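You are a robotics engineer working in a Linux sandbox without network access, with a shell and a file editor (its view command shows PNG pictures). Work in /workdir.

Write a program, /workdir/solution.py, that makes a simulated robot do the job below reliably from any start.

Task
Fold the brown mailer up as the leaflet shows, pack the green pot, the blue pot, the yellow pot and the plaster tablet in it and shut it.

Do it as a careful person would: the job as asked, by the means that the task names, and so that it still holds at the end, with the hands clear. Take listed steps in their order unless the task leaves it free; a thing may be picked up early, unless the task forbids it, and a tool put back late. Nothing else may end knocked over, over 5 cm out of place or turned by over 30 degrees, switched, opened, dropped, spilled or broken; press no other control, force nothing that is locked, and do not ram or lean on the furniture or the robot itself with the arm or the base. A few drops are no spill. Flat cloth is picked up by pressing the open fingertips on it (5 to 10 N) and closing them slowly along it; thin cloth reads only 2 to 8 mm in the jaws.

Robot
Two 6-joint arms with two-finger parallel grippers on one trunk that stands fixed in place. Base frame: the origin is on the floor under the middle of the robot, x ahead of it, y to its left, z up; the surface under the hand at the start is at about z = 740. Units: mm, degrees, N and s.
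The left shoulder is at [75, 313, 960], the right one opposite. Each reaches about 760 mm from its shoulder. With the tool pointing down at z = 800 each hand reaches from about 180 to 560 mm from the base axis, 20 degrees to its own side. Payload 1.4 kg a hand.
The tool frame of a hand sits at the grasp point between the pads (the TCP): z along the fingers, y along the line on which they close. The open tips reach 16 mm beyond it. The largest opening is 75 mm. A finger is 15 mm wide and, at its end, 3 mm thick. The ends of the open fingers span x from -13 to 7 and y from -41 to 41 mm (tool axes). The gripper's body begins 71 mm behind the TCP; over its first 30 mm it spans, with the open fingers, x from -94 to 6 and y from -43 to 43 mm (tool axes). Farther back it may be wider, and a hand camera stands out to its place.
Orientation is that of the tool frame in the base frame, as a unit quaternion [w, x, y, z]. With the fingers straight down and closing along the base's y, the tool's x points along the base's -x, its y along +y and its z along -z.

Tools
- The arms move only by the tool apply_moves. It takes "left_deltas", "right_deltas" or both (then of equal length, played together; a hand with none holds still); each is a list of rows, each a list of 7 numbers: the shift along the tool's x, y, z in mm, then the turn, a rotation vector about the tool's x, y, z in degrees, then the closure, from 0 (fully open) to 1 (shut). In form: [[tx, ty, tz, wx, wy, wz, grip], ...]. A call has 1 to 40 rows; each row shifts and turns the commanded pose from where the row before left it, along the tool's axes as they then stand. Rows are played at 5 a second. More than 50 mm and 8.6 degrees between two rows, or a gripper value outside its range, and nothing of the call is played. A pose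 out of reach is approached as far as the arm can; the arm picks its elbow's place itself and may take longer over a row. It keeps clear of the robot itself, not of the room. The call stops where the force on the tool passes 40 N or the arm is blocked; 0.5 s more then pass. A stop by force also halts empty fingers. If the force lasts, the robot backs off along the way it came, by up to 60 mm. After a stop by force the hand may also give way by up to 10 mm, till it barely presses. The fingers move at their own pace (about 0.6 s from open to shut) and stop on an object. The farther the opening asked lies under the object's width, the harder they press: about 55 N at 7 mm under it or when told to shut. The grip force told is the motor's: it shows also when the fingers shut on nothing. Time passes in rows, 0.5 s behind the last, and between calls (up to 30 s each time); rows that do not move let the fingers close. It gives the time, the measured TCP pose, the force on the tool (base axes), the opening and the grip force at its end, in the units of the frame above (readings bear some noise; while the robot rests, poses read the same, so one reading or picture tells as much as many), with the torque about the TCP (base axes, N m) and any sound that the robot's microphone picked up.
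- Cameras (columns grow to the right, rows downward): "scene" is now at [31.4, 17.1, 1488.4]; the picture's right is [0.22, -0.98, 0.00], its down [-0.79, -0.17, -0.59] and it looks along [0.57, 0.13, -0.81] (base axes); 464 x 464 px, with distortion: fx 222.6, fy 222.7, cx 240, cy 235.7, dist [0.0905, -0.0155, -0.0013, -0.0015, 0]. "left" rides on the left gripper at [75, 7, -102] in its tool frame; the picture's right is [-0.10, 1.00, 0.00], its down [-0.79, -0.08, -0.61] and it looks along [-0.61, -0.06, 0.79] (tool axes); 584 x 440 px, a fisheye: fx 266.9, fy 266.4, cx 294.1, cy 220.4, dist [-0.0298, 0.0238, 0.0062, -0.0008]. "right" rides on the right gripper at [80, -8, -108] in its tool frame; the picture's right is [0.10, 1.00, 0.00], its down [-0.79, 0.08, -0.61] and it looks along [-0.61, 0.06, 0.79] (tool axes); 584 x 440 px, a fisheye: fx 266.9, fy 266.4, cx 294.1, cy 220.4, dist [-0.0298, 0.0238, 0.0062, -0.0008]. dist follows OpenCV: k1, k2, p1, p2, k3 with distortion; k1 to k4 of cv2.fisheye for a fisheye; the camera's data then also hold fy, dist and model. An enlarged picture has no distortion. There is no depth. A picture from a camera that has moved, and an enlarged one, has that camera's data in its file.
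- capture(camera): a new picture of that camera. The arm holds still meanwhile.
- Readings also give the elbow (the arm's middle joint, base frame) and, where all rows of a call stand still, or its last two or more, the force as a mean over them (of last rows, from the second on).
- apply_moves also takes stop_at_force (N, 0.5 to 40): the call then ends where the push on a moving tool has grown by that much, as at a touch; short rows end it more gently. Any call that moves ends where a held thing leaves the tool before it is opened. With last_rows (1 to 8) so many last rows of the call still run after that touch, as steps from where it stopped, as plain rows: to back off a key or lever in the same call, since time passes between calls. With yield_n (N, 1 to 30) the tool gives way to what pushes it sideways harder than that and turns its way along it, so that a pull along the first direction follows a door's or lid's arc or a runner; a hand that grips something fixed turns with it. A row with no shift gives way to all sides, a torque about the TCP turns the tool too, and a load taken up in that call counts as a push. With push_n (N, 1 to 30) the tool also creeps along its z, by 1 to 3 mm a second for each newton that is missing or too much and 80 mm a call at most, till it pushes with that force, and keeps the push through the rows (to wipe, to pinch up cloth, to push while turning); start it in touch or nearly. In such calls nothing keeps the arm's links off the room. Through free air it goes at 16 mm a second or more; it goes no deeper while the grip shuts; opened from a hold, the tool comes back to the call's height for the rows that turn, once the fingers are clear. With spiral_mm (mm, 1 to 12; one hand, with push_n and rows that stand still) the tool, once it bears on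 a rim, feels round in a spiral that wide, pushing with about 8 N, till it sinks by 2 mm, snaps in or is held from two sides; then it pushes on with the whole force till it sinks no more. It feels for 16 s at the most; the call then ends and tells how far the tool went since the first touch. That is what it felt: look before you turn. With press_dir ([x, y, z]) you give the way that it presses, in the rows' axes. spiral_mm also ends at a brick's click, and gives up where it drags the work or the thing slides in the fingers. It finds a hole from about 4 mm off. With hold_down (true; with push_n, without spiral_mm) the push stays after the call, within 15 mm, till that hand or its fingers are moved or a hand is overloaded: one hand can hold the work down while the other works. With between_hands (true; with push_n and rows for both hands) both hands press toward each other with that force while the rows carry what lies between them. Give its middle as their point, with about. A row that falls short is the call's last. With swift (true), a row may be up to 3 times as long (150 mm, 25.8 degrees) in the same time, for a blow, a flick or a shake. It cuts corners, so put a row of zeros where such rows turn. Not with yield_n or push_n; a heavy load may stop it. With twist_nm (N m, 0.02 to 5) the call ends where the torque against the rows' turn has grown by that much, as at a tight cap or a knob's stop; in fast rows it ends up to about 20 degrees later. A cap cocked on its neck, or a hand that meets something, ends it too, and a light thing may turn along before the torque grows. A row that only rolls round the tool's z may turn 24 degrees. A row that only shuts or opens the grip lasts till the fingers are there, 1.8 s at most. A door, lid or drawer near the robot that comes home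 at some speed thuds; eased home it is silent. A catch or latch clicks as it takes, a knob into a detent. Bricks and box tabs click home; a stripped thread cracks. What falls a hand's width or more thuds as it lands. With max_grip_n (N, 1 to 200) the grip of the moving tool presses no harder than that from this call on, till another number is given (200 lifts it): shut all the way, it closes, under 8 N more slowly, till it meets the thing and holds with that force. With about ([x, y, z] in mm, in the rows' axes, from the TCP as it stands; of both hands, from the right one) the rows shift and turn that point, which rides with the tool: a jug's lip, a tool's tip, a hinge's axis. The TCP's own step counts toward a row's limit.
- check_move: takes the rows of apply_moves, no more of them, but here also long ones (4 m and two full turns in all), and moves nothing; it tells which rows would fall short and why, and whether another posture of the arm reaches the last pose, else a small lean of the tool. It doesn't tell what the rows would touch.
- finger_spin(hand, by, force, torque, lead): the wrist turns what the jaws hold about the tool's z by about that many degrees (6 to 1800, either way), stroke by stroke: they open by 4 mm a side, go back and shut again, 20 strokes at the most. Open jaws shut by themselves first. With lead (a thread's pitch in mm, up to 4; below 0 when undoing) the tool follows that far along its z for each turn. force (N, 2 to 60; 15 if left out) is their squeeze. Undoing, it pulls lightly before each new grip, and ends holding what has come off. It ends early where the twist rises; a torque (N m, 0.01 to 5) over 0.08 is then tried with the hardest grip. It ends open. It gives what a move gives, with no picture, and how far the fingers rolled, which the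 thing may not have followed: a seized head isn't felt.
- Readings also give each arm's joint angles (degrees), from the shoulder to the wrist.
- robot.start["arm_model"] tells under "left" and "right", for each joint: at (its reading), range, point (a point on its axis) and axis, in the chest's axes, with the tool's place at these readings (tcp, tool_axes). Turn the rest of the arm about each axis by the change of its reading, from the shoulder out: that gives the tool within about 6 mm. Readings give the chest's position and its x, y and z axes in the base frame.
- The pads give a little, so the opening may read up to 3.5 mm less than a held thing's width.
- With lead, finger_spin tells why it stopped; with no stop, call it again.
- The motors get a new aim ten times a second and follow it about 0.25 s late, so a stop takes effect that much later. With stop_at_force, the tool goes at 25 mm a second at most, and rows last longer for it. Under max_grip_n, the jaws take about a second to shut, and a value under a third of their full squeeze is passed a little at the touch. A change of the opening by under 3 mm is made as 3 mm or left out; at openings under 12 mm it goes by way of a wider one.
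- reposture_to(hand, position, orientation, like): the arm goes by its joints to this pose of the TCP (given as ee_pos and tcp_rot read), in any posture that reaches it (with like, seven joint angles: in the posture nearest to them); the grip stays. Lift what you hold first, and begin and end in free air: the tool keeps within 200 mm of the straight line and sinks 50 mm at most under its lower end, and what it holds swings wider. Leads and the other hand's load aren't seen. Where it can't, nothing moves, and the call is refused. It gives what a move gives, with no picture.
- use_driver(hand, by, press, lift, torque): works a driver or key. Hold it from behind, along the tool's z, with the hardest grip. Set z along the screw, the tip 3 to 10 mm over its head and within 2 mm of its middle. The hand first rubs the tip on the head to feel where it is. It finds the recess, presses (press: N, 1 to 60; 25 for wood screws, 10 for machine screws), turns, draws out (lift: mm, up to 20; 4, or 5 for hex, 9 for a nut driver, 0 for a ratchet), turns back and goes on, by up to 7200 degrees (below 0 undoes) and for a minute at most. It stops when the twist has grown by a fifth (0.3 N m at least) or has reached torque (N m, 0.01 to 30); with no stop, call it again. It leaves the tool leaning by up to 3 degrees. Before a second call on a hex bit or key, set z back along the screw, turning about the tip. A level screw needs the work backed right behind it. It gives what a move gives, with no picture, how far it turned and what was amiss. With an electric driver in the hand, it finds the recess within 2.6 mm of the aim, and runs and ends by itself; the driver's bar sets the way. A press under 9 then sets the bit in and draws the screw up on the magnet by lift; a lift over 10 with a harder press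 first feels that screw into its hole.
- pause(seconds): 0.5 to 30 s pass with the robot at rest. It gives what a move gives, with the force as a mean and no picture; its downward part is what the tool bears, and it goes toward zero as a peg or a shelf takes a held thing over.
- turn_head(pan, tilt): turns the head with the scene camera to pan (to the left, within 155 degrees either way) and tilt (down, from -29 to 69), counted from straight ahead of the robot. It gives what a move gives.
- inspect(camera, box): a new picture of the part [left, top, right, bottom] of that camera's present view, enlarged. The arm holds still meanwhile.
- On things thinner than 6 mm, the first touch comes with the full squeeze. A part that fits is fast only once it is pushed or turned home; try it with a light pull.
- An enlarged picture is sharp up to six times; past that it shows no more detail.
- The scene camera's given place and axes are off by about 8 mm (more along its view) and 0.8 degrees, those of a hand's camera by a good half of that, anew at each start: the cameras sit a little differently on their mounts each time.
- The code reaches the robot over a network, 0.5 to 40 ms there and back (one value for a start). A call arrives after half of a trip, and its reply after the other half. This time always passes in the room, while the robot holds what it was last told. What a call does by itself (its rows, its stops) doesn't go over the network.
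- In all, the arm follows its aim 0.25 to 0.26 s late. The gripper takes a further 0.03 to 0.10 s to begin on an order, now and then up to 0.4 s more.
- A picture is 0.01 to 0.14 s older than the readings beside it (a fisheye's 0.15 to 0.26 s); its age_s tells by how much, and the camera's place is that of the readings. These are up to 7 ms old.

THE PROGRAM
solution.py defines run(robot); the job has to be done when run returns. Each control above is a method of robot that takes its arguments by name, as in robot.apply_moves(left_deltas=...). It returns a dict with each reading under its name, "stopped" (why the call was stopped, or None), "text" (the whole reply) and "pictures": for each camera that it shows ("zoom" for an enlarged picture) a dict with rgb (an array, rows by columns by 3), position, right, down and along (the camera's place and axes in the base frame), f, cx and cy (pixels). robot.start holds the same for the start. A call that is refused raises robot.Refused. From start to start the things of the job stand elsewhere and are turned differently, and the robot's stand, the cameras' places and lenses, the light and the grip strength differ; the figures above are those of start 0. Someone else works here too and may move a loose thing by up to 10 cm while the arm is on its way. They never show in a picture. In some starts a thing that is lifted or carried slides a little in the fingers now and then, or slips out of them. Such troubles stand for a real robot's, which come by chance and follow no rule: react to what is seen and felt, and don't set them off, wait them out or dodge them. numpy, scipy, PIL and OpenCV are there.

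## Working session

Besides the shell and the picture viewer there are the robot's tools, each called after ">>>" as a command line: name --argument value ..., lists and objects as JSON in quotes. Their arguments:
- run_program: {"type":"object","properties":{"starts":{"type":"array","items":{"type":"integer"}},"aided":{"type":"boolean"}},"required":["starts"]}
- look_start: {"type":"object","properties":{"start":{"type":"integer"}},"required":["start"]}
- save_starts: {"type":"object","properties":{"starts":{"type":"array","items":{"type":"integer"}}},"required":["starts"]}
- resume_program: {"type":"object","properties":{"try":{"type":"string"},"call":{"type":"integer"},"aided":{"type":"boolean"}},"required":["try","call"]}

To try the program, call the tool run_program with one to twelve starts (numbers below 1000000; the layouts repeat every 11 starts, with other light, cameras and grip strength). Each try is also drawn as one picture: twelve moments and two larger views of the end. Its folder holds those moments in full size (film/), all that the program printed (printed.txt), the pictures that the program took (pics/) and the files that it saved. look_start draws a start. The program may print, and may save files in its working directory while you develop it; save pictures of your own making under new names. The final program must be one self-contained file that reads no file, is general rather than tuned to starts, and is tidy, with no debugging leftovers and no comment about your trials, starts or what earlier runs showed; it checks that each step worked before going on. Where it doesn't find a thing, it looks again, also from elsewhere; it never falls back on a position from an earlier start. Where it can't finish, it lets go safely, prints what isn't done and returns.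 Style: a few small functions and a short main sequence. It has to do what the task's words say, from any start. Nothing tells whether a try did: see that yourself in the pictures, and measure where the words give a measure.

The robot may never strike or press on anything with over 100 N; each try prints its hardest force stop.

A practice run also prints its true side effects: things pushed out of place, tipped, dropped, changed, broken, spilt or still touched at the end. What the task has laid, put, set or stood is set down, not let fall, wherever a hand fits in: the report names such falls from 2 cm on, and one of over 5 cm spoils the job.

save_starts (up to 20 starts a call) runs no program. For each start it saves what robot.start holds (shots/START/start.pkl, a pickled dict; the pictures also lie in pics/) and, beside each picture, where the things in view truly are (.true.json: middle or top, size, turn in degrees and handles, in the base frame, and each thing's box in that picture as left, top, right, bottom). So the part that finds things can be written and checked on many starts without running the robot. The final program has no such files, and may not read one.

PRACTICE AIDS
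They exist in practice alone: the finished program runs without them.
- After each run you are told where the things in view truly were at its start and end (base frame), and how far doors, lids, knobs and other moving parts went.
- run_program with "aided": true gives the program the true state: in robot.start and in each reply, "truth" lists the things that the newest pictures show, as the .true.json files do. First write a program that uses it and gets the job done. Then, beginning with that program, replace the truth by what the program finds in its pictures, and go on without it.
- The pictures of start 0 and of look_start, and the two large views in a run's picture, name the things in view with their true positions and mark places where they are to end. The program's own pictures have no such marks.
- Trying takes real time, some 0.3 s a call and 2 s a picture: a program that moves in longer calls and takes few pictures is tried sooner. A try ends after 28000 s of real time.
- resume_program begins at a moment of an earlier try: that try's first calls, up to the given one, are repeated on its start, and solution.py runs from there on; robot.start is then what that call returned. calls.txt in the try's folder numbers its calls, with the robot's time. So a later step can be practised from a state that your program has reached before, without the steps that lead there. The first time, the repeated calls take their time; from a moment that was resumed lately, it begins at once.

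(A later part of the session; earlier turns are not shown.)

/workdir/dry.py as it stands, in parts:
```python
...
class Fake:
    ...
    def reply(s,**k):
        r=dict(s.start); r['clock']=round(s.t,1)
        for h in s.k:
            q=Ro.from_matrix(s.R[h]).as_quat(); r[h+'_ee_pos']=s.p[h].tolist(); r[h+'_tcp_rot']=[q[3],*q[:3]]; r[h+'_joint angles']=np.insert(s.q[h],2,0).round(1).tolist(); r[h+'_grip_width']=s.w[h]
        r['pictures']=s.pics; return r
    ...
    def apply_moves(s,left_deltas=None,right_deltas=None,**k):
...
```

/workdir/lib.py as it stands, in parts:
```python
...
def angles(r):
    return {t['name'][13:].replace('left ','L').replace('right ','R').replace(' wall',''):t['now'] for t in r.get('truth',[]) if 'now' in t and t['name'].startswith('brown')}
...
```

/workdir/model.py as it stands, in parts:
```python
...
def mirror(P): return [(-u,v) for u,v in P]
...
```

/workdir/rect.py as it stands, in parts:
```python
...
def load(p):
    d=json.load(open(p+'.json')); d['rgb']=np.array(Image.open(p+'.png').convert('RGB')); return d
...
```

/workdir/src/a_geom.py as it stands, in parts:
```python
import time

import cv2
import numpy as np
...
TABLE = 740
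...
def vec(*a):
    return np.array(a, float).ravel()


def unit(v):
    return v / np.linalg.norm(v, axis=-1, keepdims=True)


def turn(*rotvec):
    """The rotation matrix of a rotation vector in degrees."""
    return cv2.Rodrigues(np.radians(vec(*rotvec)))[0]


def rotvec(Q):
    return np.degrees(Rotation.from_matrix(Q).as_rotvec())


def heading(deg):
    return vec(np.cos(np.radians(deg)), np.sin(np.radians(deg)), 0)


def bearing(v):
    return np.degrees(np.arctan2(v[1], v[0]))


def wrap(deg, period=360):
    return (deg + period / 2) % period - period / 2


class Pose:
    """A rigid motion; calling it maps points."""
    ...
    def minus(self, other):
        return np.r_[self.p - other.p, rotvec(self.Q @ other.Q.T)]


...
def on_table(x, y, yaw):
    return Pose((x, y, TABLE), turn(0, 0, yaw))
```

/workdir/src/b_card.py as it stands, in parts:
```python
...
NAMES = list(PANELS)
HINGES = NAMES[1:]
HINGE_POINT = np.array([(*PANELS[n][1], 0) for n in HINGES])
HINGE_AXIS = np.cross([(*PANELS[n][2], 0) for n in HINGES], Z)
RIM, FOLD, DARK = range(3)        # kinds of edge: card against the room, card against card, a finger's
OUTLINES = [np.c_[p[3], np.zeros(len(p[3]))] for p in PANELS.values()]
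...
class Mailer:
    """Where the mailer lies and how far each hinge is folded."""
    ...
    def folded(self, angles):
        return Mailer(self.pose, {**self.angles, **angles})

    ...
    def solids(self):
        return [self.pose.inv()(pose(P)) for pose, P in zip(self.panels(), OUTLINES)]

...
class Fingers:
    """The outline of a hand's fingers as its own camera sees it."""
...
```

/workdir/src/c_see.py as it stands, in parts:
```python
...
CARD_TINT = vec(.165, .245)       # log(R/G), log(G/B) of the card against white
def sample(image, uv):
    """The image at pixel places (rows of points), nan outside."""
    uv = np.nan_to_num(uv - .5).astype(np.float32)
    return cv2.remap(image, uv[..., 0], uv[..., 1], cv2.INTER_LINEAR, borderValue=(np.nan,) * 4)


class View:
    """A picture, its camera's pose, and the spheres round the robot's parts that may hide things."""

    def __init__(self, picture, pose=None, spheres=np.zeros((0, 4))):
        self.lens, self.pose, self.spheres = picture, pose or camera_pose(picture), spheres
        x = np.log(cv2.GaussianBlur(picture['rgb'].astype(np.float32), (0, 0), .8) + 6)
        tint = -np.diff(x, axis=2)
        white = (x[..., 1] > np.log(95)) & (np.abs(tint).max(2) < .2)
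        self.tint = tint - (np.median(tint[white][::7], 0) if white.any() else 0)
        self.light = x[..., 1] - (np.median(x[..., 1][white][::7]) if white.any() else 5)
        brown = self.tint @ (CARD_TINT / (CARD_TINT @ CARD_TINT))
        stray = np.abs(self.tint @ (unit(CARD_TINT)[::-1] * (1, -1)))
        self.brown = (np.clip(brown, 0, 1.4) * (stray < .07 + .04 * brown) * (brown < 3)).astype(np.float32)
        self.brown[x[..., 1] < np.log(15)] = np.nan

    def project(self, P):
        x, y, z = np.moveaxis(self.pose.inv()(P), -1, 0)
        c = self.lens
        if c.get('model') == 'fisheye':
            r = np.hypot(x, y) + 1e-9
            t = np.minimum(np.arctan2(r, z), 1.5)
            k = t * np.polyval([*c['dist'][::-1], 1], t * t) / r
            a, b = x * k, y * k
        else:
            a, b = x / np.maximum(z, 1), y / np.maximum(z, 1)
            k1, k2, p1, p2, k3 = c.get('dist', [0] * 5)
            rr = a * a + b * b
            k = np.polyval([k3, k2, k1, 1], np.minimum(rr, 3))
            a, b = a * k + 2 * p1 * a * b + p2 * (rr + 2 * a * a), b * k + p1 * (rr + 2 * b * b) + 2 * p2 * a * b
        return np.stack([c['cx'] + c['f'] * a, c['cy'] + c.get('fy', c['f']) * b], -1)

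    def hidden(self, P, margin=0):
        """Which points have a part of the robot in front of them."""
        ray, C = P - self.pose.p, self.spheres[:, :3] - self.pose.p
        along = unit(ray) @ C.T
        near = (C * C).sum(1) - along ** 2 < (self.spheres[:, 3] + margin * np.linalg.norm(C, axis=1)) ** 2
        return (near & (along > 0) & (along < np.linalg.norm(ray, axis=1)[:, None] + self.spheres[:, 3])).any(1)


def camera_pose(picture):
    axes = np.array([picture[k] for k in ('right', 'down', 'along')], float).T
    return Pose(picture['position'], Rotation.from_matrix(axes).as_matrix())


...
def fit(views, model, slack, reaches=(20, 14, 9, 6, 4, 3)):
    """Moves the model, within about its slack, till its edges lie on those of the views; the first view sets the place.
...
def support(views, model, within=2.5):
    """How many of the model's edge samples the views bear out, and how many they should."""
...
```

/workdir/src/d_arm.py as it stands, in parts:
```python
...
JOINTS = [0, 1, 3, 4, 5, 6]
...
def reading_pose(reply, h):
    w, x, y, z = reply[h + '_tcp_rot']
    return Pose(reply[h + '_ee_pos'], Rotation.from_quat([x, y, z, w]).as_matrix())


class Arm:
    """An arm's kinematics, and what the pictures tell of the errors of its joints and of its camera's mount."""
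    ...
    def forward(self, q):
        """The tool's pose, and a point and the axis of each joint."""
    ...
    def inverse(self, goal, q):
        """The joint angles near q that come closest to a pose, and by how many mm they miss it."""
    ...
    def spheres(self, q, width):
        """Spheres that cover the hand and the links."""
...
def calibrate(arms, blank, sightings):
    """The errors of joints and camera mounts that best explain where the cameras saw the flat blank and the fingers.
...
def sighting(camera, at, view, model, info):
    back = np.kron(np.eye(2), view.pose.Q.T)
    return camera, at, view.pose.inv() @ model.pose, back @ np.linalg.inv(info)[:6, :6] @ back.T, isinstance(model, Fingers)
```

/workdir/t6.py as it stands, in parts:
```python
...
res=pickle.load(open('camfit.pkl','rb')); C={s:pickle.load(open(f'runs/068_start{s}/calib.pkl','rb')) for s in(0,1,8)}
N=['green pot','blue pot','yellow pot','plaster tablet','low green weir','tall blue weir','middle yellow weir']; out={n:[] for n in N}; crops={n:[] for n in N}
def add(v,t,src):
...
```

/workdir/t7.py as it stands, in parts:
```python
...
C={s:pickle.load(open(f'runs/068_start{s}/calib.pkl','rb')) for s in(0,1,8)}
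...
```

```bash
cd /workdir; grep -h -E "^(STOP|SHORT|KEY|resync)" runs/*/printed.txt | sed -E 's/[0-9]+(\.[0-9]+)?/N/g' | cut -c1-200 | sort | uniq -c | sort -rn | head -24; grep -l "left the tool" runs/*/printed.txt | tail -2; f=$(grep -l "left the tool" runs/*/printed.txt | tail -1); grep -A14 "^STOP.*left the tool" $f | cut -c1-400 | head -24; cat runs/025_start0/printed.txt | cut -c1-200 | head -20; cat runs/058_start0/solution.py | tail -12; cat runs/058_start0/printed.txt | cut -c1-150
```

```text
     15 KEY the right forearm leant on something, up to N N 
      4 KEY heard click
      3 STOP stopped in row N (left hand): the force on the tool passed its limit at N N (the readings are from after the stop); the commanded pose is now the mea
      2 STOP stopped in row N (right hand): the force on the tool passed its limit at N N (the readings are from after the stop); the commanded pose is now the me
      2 SHORT left  row N (row N: the arm would meet the other arm; short by N mm and N degrees)
      2 KEY the left forearm leant on something, up to N N 
      1 resync right [ N -N -N] [-N  N -N] N
      1 resync left [-N  N -N] [N N N] N
      1 STOP stopped in row N (right hand): the arm was blocked (hand on something outside); the commanded pose is now the measured one
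      1 STOP stopped in row N (left hand): the arm was blocked; the commanded pose is now the measured one
runs/038_start0/printed.txt
runs/052_start0/printed.txt
SHORT left  row 5 (row 5: the arm would meet the other arm; short by 8.0 mm and 2.0 degrees)
z0 1.6884863268943486 dv -8.22425564800352  box[0 0 2] yaw-92.0 tilt0
SHORT left  row 1 (row 1: the arm would meet the other arm; short by 6.0 mm and 2.0 degrees)
tip[ -41 -106    2] [0, 0, 0] box[0 0 2] yaw-92.0 tilt0
tip[-40 -96   6] [0, 3, 0] box[0 0 4] yaw-93.0 tilt3
tip[-37 -84  22] [4, 11, 0] box[ 0  2 11] yaw-93.0 tilt11
tip[-38 -73  56] [5, 23, 1] box[ 0  5 21] yaw-93.0 tilt24
tip[-38 -26  83] [4, 45, 1] box[-1 15 37] yaw-93.0 tilt45
pinch tip[-37 -20  87] [-1, 49, 1] box[-1 18 39] yaw-93.0 tilt50 2.2
DUMP pinched 116.0
import sys,os; sys.path.insert(0,'/workdir')
from s2 import *
import dev
def run(robot):
    b=Dev(robot); restore(b,'rails'); h=R
    def walls(m): peek(b,0,-49,25); peek(b,0,49,25); say(b,R,m)
    relax(b,L); RT,pt=sidetool(b,h,-12,25); b.side[h]=np.sign(RT(45)[2,1])
    b.G(h,*pt(230,60,45,0)[:3]); look(b,'scene'); roll(b,R); rise(b,L); walls('free'); dump(b,'clickR')
    under2(b,L); roll(b,L); rise(b,L); walls('done'); dump(b,'clickL')
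('over', 0.6) tip[58 -6 49] [91, 90, 15, 99, 94, 90, 83, 0] box[0 0 1] yaw-82.0 tilt0 54.6
('low', 0.4) tip[75 -9 18] [89, 92, 68, 90, 90, 90, 83, 0] box[0 0 1] yaw-82.0 tilt0 23.9
('shut', 31.8) tip[93 -9 17] [90, 71, 109, 90, 90, 90, 83, 0] box[0 0 1] yaw-82.0 tilt0 9.2
(-6, 33.1) tip[ 92 -11  15] [90, 74, 106, 90, 90, 90, 83, 0] box[0 0 1] yaw-82.0 tilt0 9.4
KEY heard click
(-15, 29.3) tip[93 -8 15] [90, 82, 99, 90, 90, 90, 83, 0] box[-1  1  1] yaw-81.0 tilt0 14.6
free tip[92 -7 16] [90, 81, 99, 90, 90, 86, 83, 0] box[-2 -1  2] yaw-80.0 tilt0 8.9
DUMP clickR 294.2
tilted tip[-260    8   56] [1, 0, 0, 108, 99, 87, 88, 0] box[ 0  1 19] yaw-79.0 tilt9 0.0
under tip[-191  -17   26] [2, 0, 0, 98, 99, 87, 88, 0] box[ 0  1 19] yaw-79.0 tilt9 0.0
laid tip[-196  -11   25] [12, 8, 7, 98, 99, 87, 88, 0] box[0 0 2] yaw-78.0 tilt0 0.0
('over', 0.3) tip[-59  -6  46] [91, 97, 9, 98, 95, 87, 88, 0] box[0 0 1] yaw-77.0 tilt0 53.6
('low', 1.3) tip[-77  -6  20] [90, 98, 58, 94, 94, 87, 88, 0] box[0 0 1] yaw-77.0 tilt0 24.2
('shut', 26.4) tip[-90  -7  19] [89, 97, 63, 89, 89, 87, 88, 0] box[ 0 -1  1] yaw-77.0 tilt0 21.2
(-6, 24.8) tip[-97  -9  15] [90, 69, 111, 90, 90, 87, 88, 0] box[ 0 -1  1] yaw-77.0 tilt0 11.0
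KEY heard click
(-15, 29.6) tip[-94 -10  14] [90, 81, 100, 90, 90, 87, 88, 0] box[5 0 1] yaw-77.0 tilt0 16.1
done tip[ 97 -11  14] [90, 81, 99, 90, 89, 87, 88, 0] box[5 0 1] yaw-77.0 tilt0 9.0
DUMP clickL 322.8
```

```bash
cd /workdir; cat > t9.py <<'E'
from t7 import *
np.set_printoptions(precision=1)
st=C[0][0]; cal=pickle.load(open('cal3.pkl','rb'))[0]
def tool(z,x): x=unit(x-z*(x@z)); return np.array([x,np.cross(z,x),z]).T
M=on_table(400,0,-90); 
for name,p,Q in[('ears',(110,-30,20),turn(0,33,0)@tool(-Z,-X)),('under',(190,-20,20),turn(0,45,0)@turn(15,0,0)@tool(-Z,-Y)),('roll',(95,-12,15),turn(0,3,0)@turn(25,0,0)@tool(-Z,-Y)),('pinch',(55,-50,20),turn(5,0,0)@turn(0,15,0)@tool(-Z,X)),('lift',(40,-100,2),turn(14,0,0)@turn(0,30,0)@tool(-Z,X)),('top',(45,50,164),turn(0,30,0)@tool(-Z,X)),('wing',(90,30,100),turn(0,33,0)@tool(-Z,-X))]:
    for h in(L,R):
        a=Arm(st,h); m=np.diag([SIGN[h],1,1]); Qh=m@Q@np.diag([1,SIGN[h],1]); T=M@Pose(m@p-Qh@(1,0,16),Qh); q,e=a.inverse(T,vec(20,35,80,50,90,0)); T2=a.forward(q+cal[h][0])[0]
        print(name,h,q.round(),'d',m@(M.inv()(T2((1,0,16)))-m@p+vec(4.3,-1.8,0)*0)-m@(M.Q.T@vec(-1.83,-4.34,0)),'rot',M.Q.T@rotvec(T2.Q@T.Q.T))
for n in('clickL','top','vgrip','walls'):
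    r=pickle.load(open(f'last_{n}.pkl','rb'))
    for h in(L,R): print(Arm(st,h).forward(vec(r[h+'_joint angles'])[JOINTS])[0].minus(reading_pose(r,h)))
E
python3 t9.py; cat runs/067_start0/pics/399_zoom.json; cat runs/067_start0/pics/398_scene.json; tail -5 runs/067_start0/calls.txt | cut -c1-200; head -3 runs/068_start0/calls.txt | cut -c1-200
```

```text
ears left [ 10.  35. 126.  12.  58. 102.] d [ 3.4 -1.3 -2.8] rot [-0.   0.5 -0.8]
ears right [ 10.  35. 126.  12.  58. 101.] d [ 0.  -5.8  0.4] rot [0.3 0.7 2.3]
under left [ -4.  34. 129.   0.  46.   9.] d [ 3.2 -0.4 -2.8] rot [-0.1  0.5 -0.6]
under right [ -4.  34. 129.   0.  46.   9.] d [ 0.4 -4.2 -1.4] rot [1.1 0.1 1.9]
roll left [ 34.  29. 121.   7. 101.  32.] d [ 4.5 -0.4 -2. ] rot [-0.   0.8 -0.7]
roll right [ 34.  29. 121.   7. 101.  32.] d [ 6.3 -3.6 -3.5] rot [-1.7 -1.7  2.8]
pinch left [ 41.  31. 114.  21.  82. -48.] d [ 4.5  0.1 -1.9] rot [ 0.1  0.6 -0.8]
pinch right [ 41.  31. 114.  21.  82. -48.] d [ 3.8  0.3 -2.4] rot [-0.9 -0.6  2.9]
lift left [ 47.  24. 141. -16.  79. -44.] d [ 4.9  0.1 -1.8] rot [ 0.3  0.6 -0.6]
lift right [ 47.  24. 141. -16.  79. -44.] d [ 3.7  0.9 -3.2] rot [ 0.1 -1.3  2.7]
top left [ 27.  34.  74.  56.  64. -59.] d [ 3.1  0.4 -2.9] rot [ 0.1  0.6 -0.7]
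top right [ 27.  34.  74.  56.  64. -59.] d [ 2.9  1.1 -2.5] rot [0.  0.2 2.5]
wing left [ 11.  32. 106.  35.  58. 103.] d [ 2.9 -1.  -3.2] rot [-0.   0.5 -0.8]
wing right [ 11.  32. 106.  35.  58. 103.] d [ 1.1 -5.  -0.4] rot [0.3 0.7 2.3]
[ 0.2 -0.3  0.3 -0.1 -0.1  0.1]
[-0.1  0.2 -0.2 -0.  -0.1 -0.1]
[-0.2 -0.3 -0.2 -0.1  0.   0. ]
[ 0.  -0.2 -0.2  0.  -0.  -0.1]
[-0.2 -0.1 -0.  -0.  -0.  -0. ]
[-0.3 -0.1 -0.4  0.  -0.  -0. ]
[-0.4 -0.1 -0.5  0.1 -0.1  0. ]
[-0.2 -0.3 -0.5 -0.   0.1 -0.1]
{"position": [31.2, 17.1, 1488.4], "right": [0.2158, -0.9764, 0.0], "down": [-0.7901, -0.1746, -0.5876], "along": [0.5737, 0.1268, -0.8092], "f": 2586.3, "cx": -142.4, "cy": 108.0, "age_s": 0.037}{"position": [31.2, 17.1, 1488.4], "right": [0.2158, -0.9764, 0.0], "down": [-0.7901, -0.1746, -0.5876], "along": [0.5737, 0.1268, -0.8092], "f": 222.6, "cx": 240.0, "cy": 235.7, "fy": 222.7, "dist": [0.0905, -0.0155, -0.0013, -0.0015, 0], "model": "radial", "age_s": 0.03}364 547.9 s pause
365 547.9 s capture
366 548.0 s inspect
367 548.0 s inspect
368 549.0 s pause
1 1.8 s apply_moves
2 4.1 s apply_moves
3 7.7 s apply_moves
```

```bash
cd /workdir; cat > src/e_find.py <<'E'
from d_arm import *

# ---------------------------------------------------------------- finding things

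POT = np.array([heading(a) * 18 + z * Z for a in range(0, 360, 20) for z in (19, 28)])
TABLET = np.array([(a * 24, b * 16, z) for a in (-1, 1) for b in (-1, 1) for z in (0, 20)], float)
Kind = namedtuple('Kind', 'tint hue_range solid yaws width')
THINGS = {'green pot': Kind((-.2, .32), 22, POT, [0], 36),
          'blue pot': Kind((-.31, -.33), 22, POT, [0], 36),
          'yellow pot': Kind((.19, .7), 10, POT, [0], 36),
          'plaster tablet': Kind((.15, .07), 19, TABLET, range(0, 180, 5), 48)}


def grid(middle, span, cell):
    """Level points round a middle; rows run along y and columns along x."""
    steps = np.arange(-(span // cell), span // cell + 1) * cell
    return middle + np.stack(np.meshgrid(steps, steps, 0), -1)[:, :, 0]


def chart(view, image, points, unknown):
    """What an image shows at the points of a grid."""
    hidden = view.hidden(points[::4, ::4].reshape(-1, 3)).reshape(points[::4, ::4].shape[:2])
    values = sample(image, view.project(points))
    hidden = np.kron(hidden, np.ones((4, 4), bool))[:len(points), :len(points)]
    return np.where(hidden | np.isnan(values), unknown, values).astype(np.float32)


def match(view, likeness, solids, middle, span, cell, yaws):
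    """The place and turn on the table, within a span of a middle, at which solids best cover the likeness; and how well."""
    top, eye, best = max(s[:, 2].max() for s in solids) * .8, view.pose.p, (-1, None)
    middle = vec(*middle[:2], TABLE + top)
    shadows = [[on_table(*middle[:2], yaw)(s) - eye for s in solids] for yaw in yaws]
    shadows = [[(eye + s * (middle[2] - eye[2]) / s[:, 2:] - middle)[:, :2] / cell for s in each] for each in shadows]
    ring = int(np.ceil(max(7, 2.5 * cell) / cell))
    half = int(max(np.abs(s).max() for each in shadows for s in each)) + ring + 1
    points = grid(middle, span + half * cell, cell)
    seen = chart(view, likeness.astype(np.float32), points, .4)
    for yaw, each in zip(yaws, shadows):
        shape = np.zeros((2 * half + 1,) * 2, np.uint8)
        for s in each:
            cv2.fillConvexPoly(shape, cv2.convexHull(np.int32((s + half) * 16)), 1, shift=4)
        rim = cv2.dilate(shape, cv2.getStructuringElement(cv2.MORPH_ELLIPSE, (2 * ring + 1,) * 2)) - shape
        scores = cv2.matchTemplate(seen, np.float32(shape / shape.sum() - rim / rim.sum()), cv2.TM_CCORR)
        _, score, _, (i, j) = cv2.minMaxLoc(scores)
        if score > best[0]:
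            best = score, on_table(*points[j + half, i + half, :2], yaw)
    return best


def find_thing(view, name, middle, span):
    """The pose of a pot or the tablet near a place, and how well it matches."""
    kind = THINGS[name]
    ratio = view.tint.astype(np.float32).view(np.complex64)[..., 0] / complex(*kind.tint)
    likeness = (np.abs(np.angle(ratio, deg=True)) < kind.hue_range) & (np.abs(ratio) > .5) & (np.abs(ratio) < 2.6) & (view.light > -1.3)
    likeness = likeness * np.clip((view.light + 1.5) / .8, 0, 1)
    pose = match(view, likeness, [kind.solid], middle, span, 2.5, kind.yaws[::3])[1]
    return match(view, likeness, [kind.solid], pose.p, 9, .75, kind.yaws)


def find_mailer(view, mailer, middle, span, yaws):
    likeness = np.where(np.isnan(view.brown), .4, (view.brown > .55) & (view.tint @ unit(CARD_TINT) < .7))
    return Mailer(match(view, likeness, mailer.solids(), middle, span, 5, yaws)[1], mailer.angles)


Table = namedtuple('Table', 'front left points room')


def find_table(view, blank):
    """The table's front and left edge, and for points on it the distance to the nearest thing or edge."""
    points = grid(vec(450, 0, TABLE), 550, 2.5)
    xs, ys, (x, y, _) = points[0, :, 0], points[:, 0, 1], blank.pose(MIDDLE)
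    light, a, b = (chart(view, m, points, np.nan) for m in (view.light, *np.moveaxis(view.tint, -1, 0).copy()))
    plain = np.hypot(a, b) < .11
    top = np.where(plain, light, np.nan)

    def edge(top, light, places):
        """Going outwards, the first line along which the light falls."""
        fall = np.nan_to_num(np.sort(np.nan_to_num(top[:, :-4] - light[:, 4:], nan=-9), 0))
        count = (fall > -9).sum(0)
        fall = fall[np.minimum(len(fall) - (count * .6).astype(int), len(fall) - 1), np.arange(len(count))] * (count > 25)
        first = np.argmax(np.r_[fall > .07, True])
        return places[min(first + 2 + np.argmax(np.r_[fall[first:first + 4], 0]), len(places) - 1)]

    across, nearer = np.abs(ys) < 250, np.flatnonzero((xs < x) & (xs > 170))[::-1]
    front = edge(top[across][:, nearer], light[across][:, nearer], xs[nearer])
    along = (xs > front + 15) & (xs < front + 350)
    left = edge(top[ys > y][:, along].T, light[ys > y][:, along].T, ys[ys > y])
    free = cv2.blur(np.float32(plain & (light > -.8)), (3, 3)) > .5
    free &= (xs > front) & (xs < front + 350) & (ys < left)[:, None]
    return Table(front, left, points, cv2.distanceTransform(np.uint8(free), cv2.DIST_L2, 5) * 2.5)
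E
python3 - <<'E'
s=open('src/a_geom.py').read().replace("import time\n","import time\nfrom collections import namedtuple\n");open('src/a_geom.py','w').write(s)
s=open('src/b_card.py').read().replace("HINGES = NAMES[1:]\n","HINGES = NAMES[1:]\nMIDDLE = vec(0, 45, 0)            # of the flat blank\n");open('src/b_card.py','w').write(s)
E
cat > t10.py <<'E'
from t7 import *
from e_find import *
import json
np.set_printoptions(precision=1)
for s in range(11):
    st=pickle.load(open(f'shots/{s}/start.pkl','rb')); T={t['name']:t for t in json.load(open(f'shots/{s}/pics/000_scene.true.json'))['things']}
    v=View(st['pictures']['scene'],spheres=np.vstack([Arm(st,h).spheres(vec(st[h+'_joint angles'])[JOINTS],75) for h in(L,R)])); t0=time.time()
    m=find_mailer(v,Mailer(Pose()),vec(470,30,0),250,range(0,360,5)); t1=time.time(); tb=find_table(v,m); t=T['brown mailer']
    out=[]
    for n in THINGS:
        sc,p=find_thing(v,n,vec(470,0,0),480); out.append((round(sc,2),(p.p[:2]-T[n]['centre'][:2]).round().tolist() if n in T else None)); 
    print(s,m.pose.p[:2]-t['centre'][:2],round(wrap(bearing(m.pose.Q[:,0])-t['yaw'])),round(t1-t0,1),'table',tb.front,tb.left,out,round(wrap(bearing(p.Q[:,0])-T[n]['yaw'],180)) if n in T else '',round(time.time()-t1,1))
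E
python3 t10.py
```

```text
0 [14.  9.] -1 0.2 table 282.5 420.0 [(0.78, [12.0, 9.0]), (0.77, [10.0, 10.0]), (0.83, [12.0, 8.0]), (0.56, [14.0, 8.0])] 5 0.3
1 [ 3. 21.] 1 0.1 table 325.0 480.0 [(0.46, [-133.0, -683.0]), (0.75, [-3.0, 18.0]), (0.75, [1.0, 24.0]), (0.79, [3.0, 22.0])] -2 0.2
2 [-16.   8.] -1 0.1 table 260.0 412.5 [(0.85, [-14.0, 3.0]), (0.17, [-125.0, -58.0]), (0.17, [-74.0, 462.0]), (0.8, [-6.0, 3.0])] 1 0.2
3 [ 4. -7.] 1 0.1 table 322.5 547.5 [(0.45, [-62.0, -728.0]), (0.27, [81.0, -815.0]), (0.8, [2.0, -9.0]), (0.8, [8.0, -14.0])] -1 0.2
4 [0. 9.] 1 0.1 table 372.5 472.5 [(0.35, [-45.0, -543.0]), (0.27, [160.0, -741.0]), (0.75, [-0.0, 10.0]), (0.85, [3.0, 10.0])] 2 0.2
5 [  4. -10.] 0 0.1 table 325.0 342.5 [(0.73, [2.0, -14.0]), (0.63, [-2.0, -16.0]), (0.53, [-6.0, -4.0]), (0.8, [2.0, -4.0])] 1 0.2
6 [0. 1.] 3 0.1 table 222.5 365.0 [(0.81, [1.0, 4.0]), (0.32, [4.0, 2.0]), (0.8, [1.0, -3.0]), (0.17, [74.0, 104.0])] -20 0.2
7 [-17.  -4.] 0 0.1 table 305.0 305.0 [(0.79, [-16.0, -6.0]), (0.59, [-16.0, -7.0]), (0.71, [-18.0, -8.0]), (0.24, [408.0, 728.0])] 19 0.2
8 [3. 6.] 2 0.1 table 225.0 417.5 [(0.85, [7.0, 7.0]), (0.78, [7.0, 6.0]), (0.17, [-232.0, 255.0]), (0.76, [3.0, 12.0])] -1 0.2
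9 [11.  0.] -2 0.1 table 230.0 460.0 [(0.86, [14.0, -0.0]), (0.78, [16.0, -2.0]), (0.87, [7.0, -4.0]), (0.75, [10.0, -4.0])] -2 0.2
10 [-12.  -5.] -1 0.1 table 257.5 307.5 [(0.35, [68.0, -719.0]), (0.73, [-17.0, -2.0]), (0.33, [-16.0, 0.0]), (0.79, [-12.0, -2.0])] -2 0.2
```

```bash
cd /workdir; cat > src/f_move.py <<'E'
from e_find import *

# ---------------------------------------------------------------- moving

class Trouble(Exception):
    """A step did not go as it should."""


def require(good, complaint):
    if not good:
        raise Trouble(complaint)


Aim = namedtuple('Aim', 'pose width tip force')
NONE = np.zeros(3)
OPEN = 75


def tool(z, x):
    """The tool's axes from the way the fingers point and the side that the camera is on."""
    x = unit(x - z * (x @ z))
    return np.array([x, np.cross(z, x), z]).T


def fingertip(pose, width, finger):
    """The tip of the finger on a given side, or the middle between the two, in the tool's frame."""
    return vec(1, np.sign(pose[:, 1] @ finger) * width / 2, 16)


class Hand(Arm):
    """An arm in motion. Places on the mailer are written for the right hand; the left one mirrors them."""

    def __init__(self, rig, h):
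        super().__init__(rig.reply, h)
        self.rig, self.h, self.mirror = rig, h, vec(SIGN[h], 1, 1)
        self.aim, self.sense = None, np.zeros(6)
        self.restart()

    def restart(self):
        self.command, self.goal = reading_pose(self.rig.reply, self.h), self.joints()

    def joints(self):
        return vec(self.rig.reply[self.h + '_joint angles'])[JOINTS] + self.error

    def pose(self):
        return self.forward(self.joints())[0]

    def width(self):
        return self.rig.reply[self.h + '_grip_width']

    def at(self, p, Q, width, force=NONE, finger=NONE, frame=None):
        """The aim that puts the fingertips at a place of the mailer's frame and pushes there with a force."""
        frame = frame or self.rig.mailer.pose
        Q = frame.Q @ (self.mirror[:, None] * Q * (1, SIGN[self.h], 1))
        tip = fingertip(Q, width, frame.Q @ (self.mirror * finger))
        return Aim(Pose(frame(self.mirror * p) - Q @ tip, Q), width, tip, frame.Q @ (self.mirror * force))

    def tip(self, frame=None):
        """Where the fingertip of the last aim is, in the mailer's frame."""
        return self.mirror * (frame or self.rig.mailer.pose).inv()(self.pose()(self.aim.tip))

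    def upright(self, p, lean, width):
        """The aim over a place in the room, leaning away from the shoulder."""
        away = heading(bearing(p - self.points[0]))
        Q = tool(turn(np.cross(away, Z) * lean) @ -Z, -away)
        return Aim(Pose(p - Q @ (1, 0, 16), Q), width, vec(1, 0, 16), NONE)

    def lean_to_reach(self, p):
        return max(0, (np.linalg.norm((p - self.points[0])[:2]) - 455) / 4.4)

    def solve(self, aim):
        q, miss = self.inverse(aim.pose, self.goal)
        require(miss < 10, 'a place is out of reach')
        return q

    def target(self, aim, q):
        """The pose to command so that the soft joints come to rest at q, pushing as aimed."""
        _, points, axes = self.forward(q)
        self.sense = np.where(np.abs(q - self.goal) > .15, np.sign(q - self.goal), self.sense)
        torque = np.cross(axes, aim.pose(aim.tip) - points) @ aim.force / 1000
        self.aim, self.goal = aim, q
        q = q - self.error + np.degrees(torque / SPRING) + FRICTION * self.sense
        return self.forward(np.clip(q, *(self.limits + (.7, -.7)).T))[0]

    def rows_to(self, pose, step):
        return int(max(np.linalg.norm(pose.p - self.command.p) / step, np.linalg.norm(pose.minus(self.command)[3:]) / 8)) + 1

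    def rows(self, pose, width, n):
        Q, shift = self.command.Q, (pose.p - self.command.p) / n
        spin = rotvec(Q.T @ pose.Q) / n
        self.command = pose
        return [[*map(float, np.r_[shift @ Q @ turn(spin * i), spin, np.clip(1 - width / OPEN, 0, 1)])] for i in range(n)]

    def go(self, *aims, step=15, **options):
        """Through the aims, in straight lines."""
        self.rig.move({self: aims}, step, **options)

    def swing(self, q, width):
        """Aims that lead to a posture with all joints turning evenly."""
        n = int(np.abs(q - self.goal).max() / 5.5) + 1
        return [Aim(self.forward(a)[0], width, vec(1, 0, 16), NONE) for a in np.linspace(self.goal, q, n + 1)[1:]]

    def travel(self, aim):
        self.go(*self.swing(self.solve(aim), aim.width)[:-1], aim, step=48)

    def let_go(self, width, back=60, then=NONE):
        """Opens where it is, draws back along the fingers, and goes on by a shift in the mailer's frame."""
        pose, tip = Pose(self.pose().p, self.aim.pose.Q), self.aim.tip
        drawn = pose @ Pose((0, 0, -back))
        away = Pose(self.rig.mailer.pose.Q @ (self.mirror * then)) @ drawn
        self.go(Aim(pose, self.aim.width, tip, NONE), *[Aim(p, width, tip, NONE) for p in (pose, pose, drawn, away)], step=22, max_grip_n=200)

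    def home(self):
        self.travel(self.upright(vec(310, -360 * SIGN[self.h], TABLE + 200), 0, OPEN))


class Rig:
    """The robot, and what it knows of the mailer."""

    def __init__(self, robot):
        self.robot, self.reply, self.clicks = robot, robot.start, 0
        self.hands = {h: Hand(self, h) for h in (L, R)}
        self.head, self.lens = Pose(), robot.start['pictures']['scene']
        self.mailer, self.holder, self.table = Mailer(Pose()), None, None

    def note(self, reply):
        self.reply = reply
        self.clicks += 'click' in str(reply.get('heard'))

    def move(self, ways, step=15, **options):
        """Takes one hand or both through their aims."""
        rows = {hand.h + '_deltas': [] for hand in ways}
        for aims in zip(*ways.values()):
            poses = [hand.target(aim, hand.solve(aim)) for hand, aim in zip(ways, aims)]
            n = max(hand.rows_to(pose, step) for hand, pose in zip(ways, poses))
            for hand, aim, pose in zip(ways, aims, poses):
                rows[hand.h + '_deltas'] += hand.rows(pose, aim.width, n)
        for i in range(0, max(map(len, rows.values())), 40):
            self.note(self.robot.apply_moves(**{k: r[i:i + 40] for k, r in rows.items()}, **options))
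            if self.reply['stopped'] or any('out of reach' in k for k in self.reply):
                for hand in ways:
                    hand.restart()
                raise Trouble(self.reply['stopped'] or 'the arms were in each other\'s way')

    def wait(self, seconds):
        self.note(self.robot.pause(seconds=seconds))

    def view(self, picture, pose):
        spheres = np.vstack([hand.spheres(hand.joints(), hand.width()) for hand in self.hands.values()])
        return View(picture, pose, spheres[np.linalg.norm(spheres[:, :3] - pose.p, axis=1) > spheres[:, 3] + 8])

    def from_hand(self, hand):
        time.sleep(.3)
        picture = self.robot.capture(camera=hand.h)['pictures'][hand.h]
        hand.posture = hand.inverse(camera_pose(picture) @ hand.told_mount.inv(), hand.joints() - hand.error)[0]
        return self.view(picture, hand.forward(hand.posture + hand.error)[0] @ hand.mount)

    def from_head(self, points=None):
        """The scene camera's view, or the part of it that holds the points, enlarged."""
        if points is None:
            picture = self.lens = self.robot.capture(camera='scene')['pictures']['scene']
        else:
            size = np.array(self.lens['rgb'].shape[1::-1])
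            uv = project(self.lens, camera_pose(self.lens) @ self.head, points)
            half = np.clip((np.ptp(uv, axis=0) / size).max() / 2, 1 / 12, .5) * size
            middle = np.clip((uv.min(0) + uv.max(0)) / 2, half, size - half)
            picture = self.robot.inspect(camera='scene', box=[*map(float, np.r_[middle - half, middle + half])])['pictures']['zoom']
        return self.view(picture, camera_pose(picture) @ self.head)

    def look(self, hand=None, expect=None, doubt=None):
        """Finds the mailer anew. expect: hinges' likely angles; doubt: hinges' ranges to search."""
        mailer = self.mailer.folded(expect or {})
        corners = mailer.pose(np.vstack(mailer.solids()))
        views = [self.from_hand(hand)] if hand else []
        views.append(self.from_head(corners + 45 * unit(corners - corners.mean(0))))
        mailer, quality = settle(views, mailer, doubt or {})
        if quality < .5:
            yaw = bearing(mailer.pose.Q[:, 0])
            rough = find_mailer(self.from_head(), mailer, self.mailer.pose.p, 150, yaw + np.arange(-50, 51, 5))
            mailer, quality = max((mailer, quality), settle(views, rough, doubt or {}), key=lambda r: r[1])
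        require(quality > .3, 'the mailer is not to be made out')
        self.mailer = mailer
        return mailer.angles
E
python3 - <<'E'
s=open('src/c_see.py').read()
i=s.index("    def project(self, P):"); j=s.index("    def hidden(")
body=s[i:j]
s=s[:i]+"    def project(self, P):\n        return project(self.lens, self.pose, P)\n\n"+s[j:]
body='\n'.join(l[4:] if l.startswith('    ') else l for l in body.split('\n')).replace('def project(self, P):','def project(c, pose, P):\n    """The pixels at which a lens with a pose sees points."""').replace('self.pose','pose').replace("    c = self.lens\n","")
s=s.replace("class View:",body+"\nclass View:")
s+='''

def settle(views, mailer, doubt):
    """The mailer fitted to the views, with doubtful hinges searched over their ranges; and the share of its edges found."""
    def slack(loose):
        return np.r_[15, 15, 1, .5, .5, 6, [loose if n in doubt else 5 if abs(mailer.angles[n]) > 6 else 2 for n in HINGES]]

    def merit(m):
        found, due = support(views, m)
        return found - .3 * due

    mailer = fit(views, mailer, slack(20), (24, 18, 12, 8, 6, 4, 3))[0]
    for name, (low, high) in doubt.items():
        mailer = max((mailer.folded({name: a}) for a in [mailer.angles[name], *range(low, high + 1, 5)]), key=merit)
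    if doubt:
        mailer = fit(views, mailer, slack(5), (6, 4, 3))[0]
    found, due = support(views, mailer)
    return mailer, found / max(due, 30)
'''
open('src/c_see.py','w').write(s)
E
cat > src/g_lay.py <<'E'
from f_move import *

# ---------------------------------------------------------------- getting ready

SURVEY = [(19, 11, 113, 31, 83, -107), (62, 32, 97, 37, 130, -74), (12, 40, 83, 66, 47, 12), (6, 24, 107, 36, 43, 76), (39, 54, 48, 78, 88, 105)]
SQUARE = -90                      # the mailer's turn when its front faces the robot
ASKEW = SQUARE + 58               # and while its back wall is creased


def yaw_of(pose):
    return bearing(pose.Q[:, 0])


def sight_blank(rig, camera, view, blank):
    """A sighting of the flat blank by a camera whose errors are not yet known, if it is a good one."""
    best = []
    for start in (blank, find_mailer(view, blank, blank.pose.p, 120, yaw_of(blank.pose) + np.arange(-30, 31, 5))):
        model, info = fit([view], start, np.r_[20, 20, 20, 4, 4, 4, [.01] * len(HINGES)], (32, 26, 20, 14, 9, 6, 4, 3, 3))
        best.append((*support([view], model), model, info))
    found, due, model, info = max(best, key=lambda b: b[0])
    at = view.pose if camera == 'scene' else rig.hands[camera].posture
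    return [sighting(camera, at, view, model, info)] if found > max(60, .7 * due) else []


def find_blank(rig):
    view = rig.from_head()
    rig.mailer = find_mailer(view, Mailer(Pose()), vec(470, 30, 0), 260, range(0, 360, 5))
    return sight_blank(rig, 'scene', rig.from_head(grid(rig.mailer.pose(MIDDLE), 260, 260).reshape(-1, 3)), rig.mailer)


def survey(rig):
    """Looks at the flat blank from many sides, to learn where cameras and fingers truly are."""
    rig.note(rig.robot.turn_head(pan=0, tilt=60))
    for hand in rig.hands.values():
        hand.home()
    sightings = find_blank(rig)
    require(sightings, 'the flat mailer is not to be seen')
    for h, hand in rig.hands.items():
        seen = []
        for q in SURVEY:
            hand.go(*hand.swing(vec(q), OPEN), step=48)
            view = rig.from_hand(hand)
            seen += sight_blank(rig, h, view, rig.mailer)
            fingers, info = fit([view], Fingers(view.pose @ hand.mount.inv(), OPEN), vec(15, 15, 15, 1.5, 1.5, 1.5), (12, 9, 6, 4, 3, 2, 1.5, 1.5))
            if support([view], fingers, 1)[0] > 42:
                sightings.append(sighting(h, hand.posture, view, fingers, info))
        hand.home()
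        require(len(seen) > 2, 'the hand\'s camera does not show the mailer')
        sightings += seen
    before = rig.mailer.pose
    sightings += find_blank(rig)
    require(np.linalg.norm(rig.mailer.pose.p - before.p) < 12, 'the mailer was moved')
    place, rig.head, _ = calibrate(rig.hands, before, sightings)
    rig.mailer = Mailer(place)
    for hand in rig.hands.values():
        hand.goal = hand.joints()
    rig.table = find_table(rig.from_head(), rig.mailer)


def spot(rig, name):
    """Where the head sees a thing on the table, or None."""
    view = rig.from_head()
    for _ in range(4):
        rough = find_thing(view, name, vec(470, 0, 0), 480)[1]
        score, pose = find_thing(rig.from_head(grid(rough.p, 70, 70).reshape(-1, 3)), name, rough.p, 25)
        if score > .55:
            return pose
        view.spheres = np.vstack([view.spheres, (*rough.p + 20 * Z, 45)])
    return None


def search(rig, name):
    """Where a thing is: as the head sees it, with the hands out of the way, or else as a hand sees it from above."""
    pose = spot(rig, name)
    if not pose:
        for hand in rig.hands.values():
            hand.home()
        pose = spot(rig, name)
    for hand in rig.hands.values():
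        for y in (-330, -120):
            if not pose:
                hand.travel(hand.upright(vec(400, y * SIGN[hand.h], TABLE + 260), 10, OPEN))
                score, seen = find_thing(rig.from_hand(hand), name, vec(480, y * SIGN[hand.h], 0), 280)
                pose = seen if score > .55 else None
                hand.home()
    require(pose, f'the {name} is not to be seen')
    return pose


def grasp_aim(hand, name, thing, lean, height, width):
    """The aim that has the pads at the middle of a thing; the tablet is taken by its ends."""
    aim = hand.upright(thing.p, lean, width)
    spin = wrap(yaw_of(thing) - bearing(aim.pose.Q[:, 1]), 180) if len(THINGS[name].yaws) > 1 else 0
    Q = turn(0, 0, spin) @ aim.pose.Q
    return aim._replace(pose=Pose(thing.p + (height + 11) * Z - Q @ (-3, 0, 4), Q))


def pick(rig, name, thing):
    """Takes a thing up; gives the hand and the thing's pose in it."""
    hand = min(rig.hands.values(), key=lambda hand: hand.lean_to_reach(thing.p) + np.linalg.norm(thing.p - hand.points[0]) / 99)
    lean = max(12, hand.lean_to_reach(thing.p))
    hand.travel(grasp_aim(hand, name, thing, lean, 130, OPEN))
    for height, span in ((130, 125), (50, 60)):
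        hand.go(grasp_aim(hand, name, thing, lean, height, OPEN), step=35)
        score, thing = find_thing(rig.from_hand(hand), name, thing.p, span)
        require(score > .45, f'the {name} is not where it was')
        lean = max(12, hand.lean_to_reach(thing.p))
    hand.go(*(grasp_aim(hand, name, thing, lean, z, OPEN) for z in (45, 25, 7)), step=12)
    hand.go(hand.aim._replace(width=0), max_grip_n=25)
    require(abs(hand.width() - THINGS[name].width) < 9, f'the {name} is not in the hand')
    held = hand.pose().inv() @ thing
    held.p[1] -= (held.p + held.Q[:, 2] * 18)[1]
    return hand, held


def carrying(hand, held, p, yaw):
    """The aim that has a held thing upright with its foot at p and the jaws' line at a bearing."""
    Q = turn(0, 0, yaw - bearing(held.Q[1])) @ held.Q.T
    return Aim(Pose(p - Q @ held.p, Q), 0, vec(1, 0, 16), NONE)


def park(rig, name, thing, place):
    hand, held = pick(rig, name, thing)
    start, end = bearing(hand.aim.pose.Q[:, 1]), bearing(hand.upright(place, 0, 0).pose.Q[:, 1])
    way = [carrying(hand, held, thing.p + (place - thing.p) * t + 42 * Z, start + wrap(end - start) * t) for t in np.linspace(0, 1, 5)]
    hand.go(*way, step=30)
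    hand.go(*(carrying(hand, held, place + z * Z, end) for z in (12, 5, -1)), step=7)
    require(hand.width() > 20, f'the {name} slipped out')
    hand.let_go(hand.width() + 22, 0, 90 * Z)


def work_places(rig):
    """Where the flat blank is to lie, and where the box is then folded."""
    y = np.clip(rig.table.left - 370, -45, 25)
    return on_table(max(400, rig.table.front + 125), y + 15, SQUARE), on_table(max(400, rig.table.front + 70), y, SQUARE)


def between(a, b, t):
    """The blank part of the way from one place to another, turning about its middle."""
    yaw = yaw_of(a) + wrap(yaw_of(b) - yaw_of(a)) * t
    return on_table(*(a(MIDDLE) * (1 - t) + b(MIDDLE) * t - turn(0, 0, yaw) @ MIDDLE)[:2], yaw)


def route(rig):
    """The places that the flat blank is slid through; a big turn is made near the table's front."""
    here, goal = rig.mailer.pose, work_places(rig)[0]
    if abs(wrap(yaw_of(here) - SQUARE)) < 45:
        return [here, goal]
    middle = vec(max(395, rig.table.front + 110), goal.p[1], TABLE)
    return [here, *(on_table(*(middle - p.Q @ MIDDLE)[:2], yaw_of(p)) for p in (here, goal)), goal]


def room_needed(rig):
    """For the points of the table: how far each is from where the mailer and the hands will sweep."""
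    flat, work = work_places(rig)
    stops = [*route(rig), on_table(*work.p[:2], ASKEW), work]
    shapes = [between(a, b, t)(s) for a, b in zip(stops, stops[1:]) for t in np.linspace(0, 1, 12) for s in OUTLINES]
    shapes.append(work([(-255, -70, 0), (255, -70, 0), (255, 45, 0), (-255, 45, 0)]))
    clear = np.ones(rig.table.room.shape, np.uint8)
    for shape in shapes:
        cv2.fillPoly(clear, [np.int32((shape - rig.table.points[0, 0])[:, :2] / 2.5)], 0)
    return cv2.distanceTransform(clear, cv2.DIST_L2, 5) * 2.5


def clear_table(rig):
    """Sets the things that are in the way, or hard to reach, to the side."""
    for _ in range(9):
        things = {name: search(rig, name) for name in THINGS}
        rig.table = find_table(rig.from_head(), rig.mailer)
        points, apart = rig.table.points, room_needed(rig)
        reach = np.min([np.linalg.norm((points - hand.points[0])[..., :2], axis=2) for hand in rig.hands.values()], 0)
        gaps = {name: np.linalg.norm(points - thing.p, axis=2) for name, thing in things.items()}
        awkward = [n for n in things if apart.flat[gaps[n].argmin()] < 32 or reach.flat[gaps[n].argmin()] > 530]
        if not awkward:
            return
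        name = min(awkward, key=lambda n: things[n].p[0])
        others = np.min([gaps[n] for n in things if n != name], 0)
        room = np.where(gaps[name] < 60, np.minimum(rig.table.left - points[..., 1], points[..., 0] - rig.table.front), rig.table.room)
        lack = sum(np.maximum(0, a) for a in (48 - apart, 35 - room, 78 - others, reach - 500, 250 - reach))
        cost = 30 * lack + .3 * gaps[name] - np.minimum(apart, 75) - np.minimum(room, 70) + 9e3 * (points[..., 1] * things[name].p[1] < 0)
        park(rig, name, things[name], points.reshape(-1, 3)[cost.argmin()])
    raise Trouble('there is no room on the table')


def drag(rig, goal, press=14):
    """Slides the flat blank with a fingertip of each hand."""
    here = rig.mailer.pose
    spin = wrap(yaw_of(goal) - yaw_of(here))
    n = int(max(np.linalg.norm(goal(MIDDLE) - here(MIDDLE)) / 14, abs(spin) / 6)) + 2
    tracks = {hand: np.array([between(here, goal, t)(MIDDLE) + 90 * heading(-90 * SIGN[h] + spin * (t - .5)) + 3 * Z for t in np.linspace(0, 1, n)])
              for h, hand in rig.hands.items()}

    def aims(*stops):
        return {hand: [hand.upright(P[i] + z * Z, max(15, *map(hand.lean_to_reach, P)), 0)
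                       ._replace(force=down * (pull * unit(np.gradient(P, axis=0)[i] + 1e-6) - Z)) for i, z, down, pull in stops]
                for hand, P in tracks.items()}

    for hand, (aim,) in aims((0, 55, 0, 0)).items():
        hand.travel(aim)
    rig.move(aims(*[(0, z, 0, 0) for z in (35, 18, 10, 5, 0)], *[(0, 0, press * k, 0) for k in (.5, 1, 1)]), 25)
    rig.move(aims(*[(i, 0, press, .3) for i in range(n)], (-1, 0, press, 0), (-1, 0, press / 2, 0), (-1, 8, 0, 0), (-1, 55, 0, 0)), 25)
    rig.mailer = Mailer(goal, rig.mailer.angles)


def lay_square(rig):
    """Brings the flat blank in front of the robot, with its lid at the far side."""
    for _ in range(12):
        rig.look()
        here, *stops = route(rig)
        off = here.minus(stops[-1])
        if abs(off[0]) < 12 and abs(off[1]) < 25 and abs(off[5]) < 6:
            return
        goal = stops[0] if len(stops) == 1 or np.linalg.norm(stops[0].p - here.p) > 40 else stops[1]
        drag(rig, between(here, goal, min(1, 62 / (abs(wrap(yaw_of(goal) - yaw_of(here))) + .1))))
    raise Trouble('the mailer does not slide')
E
```

```text
(no output)
```

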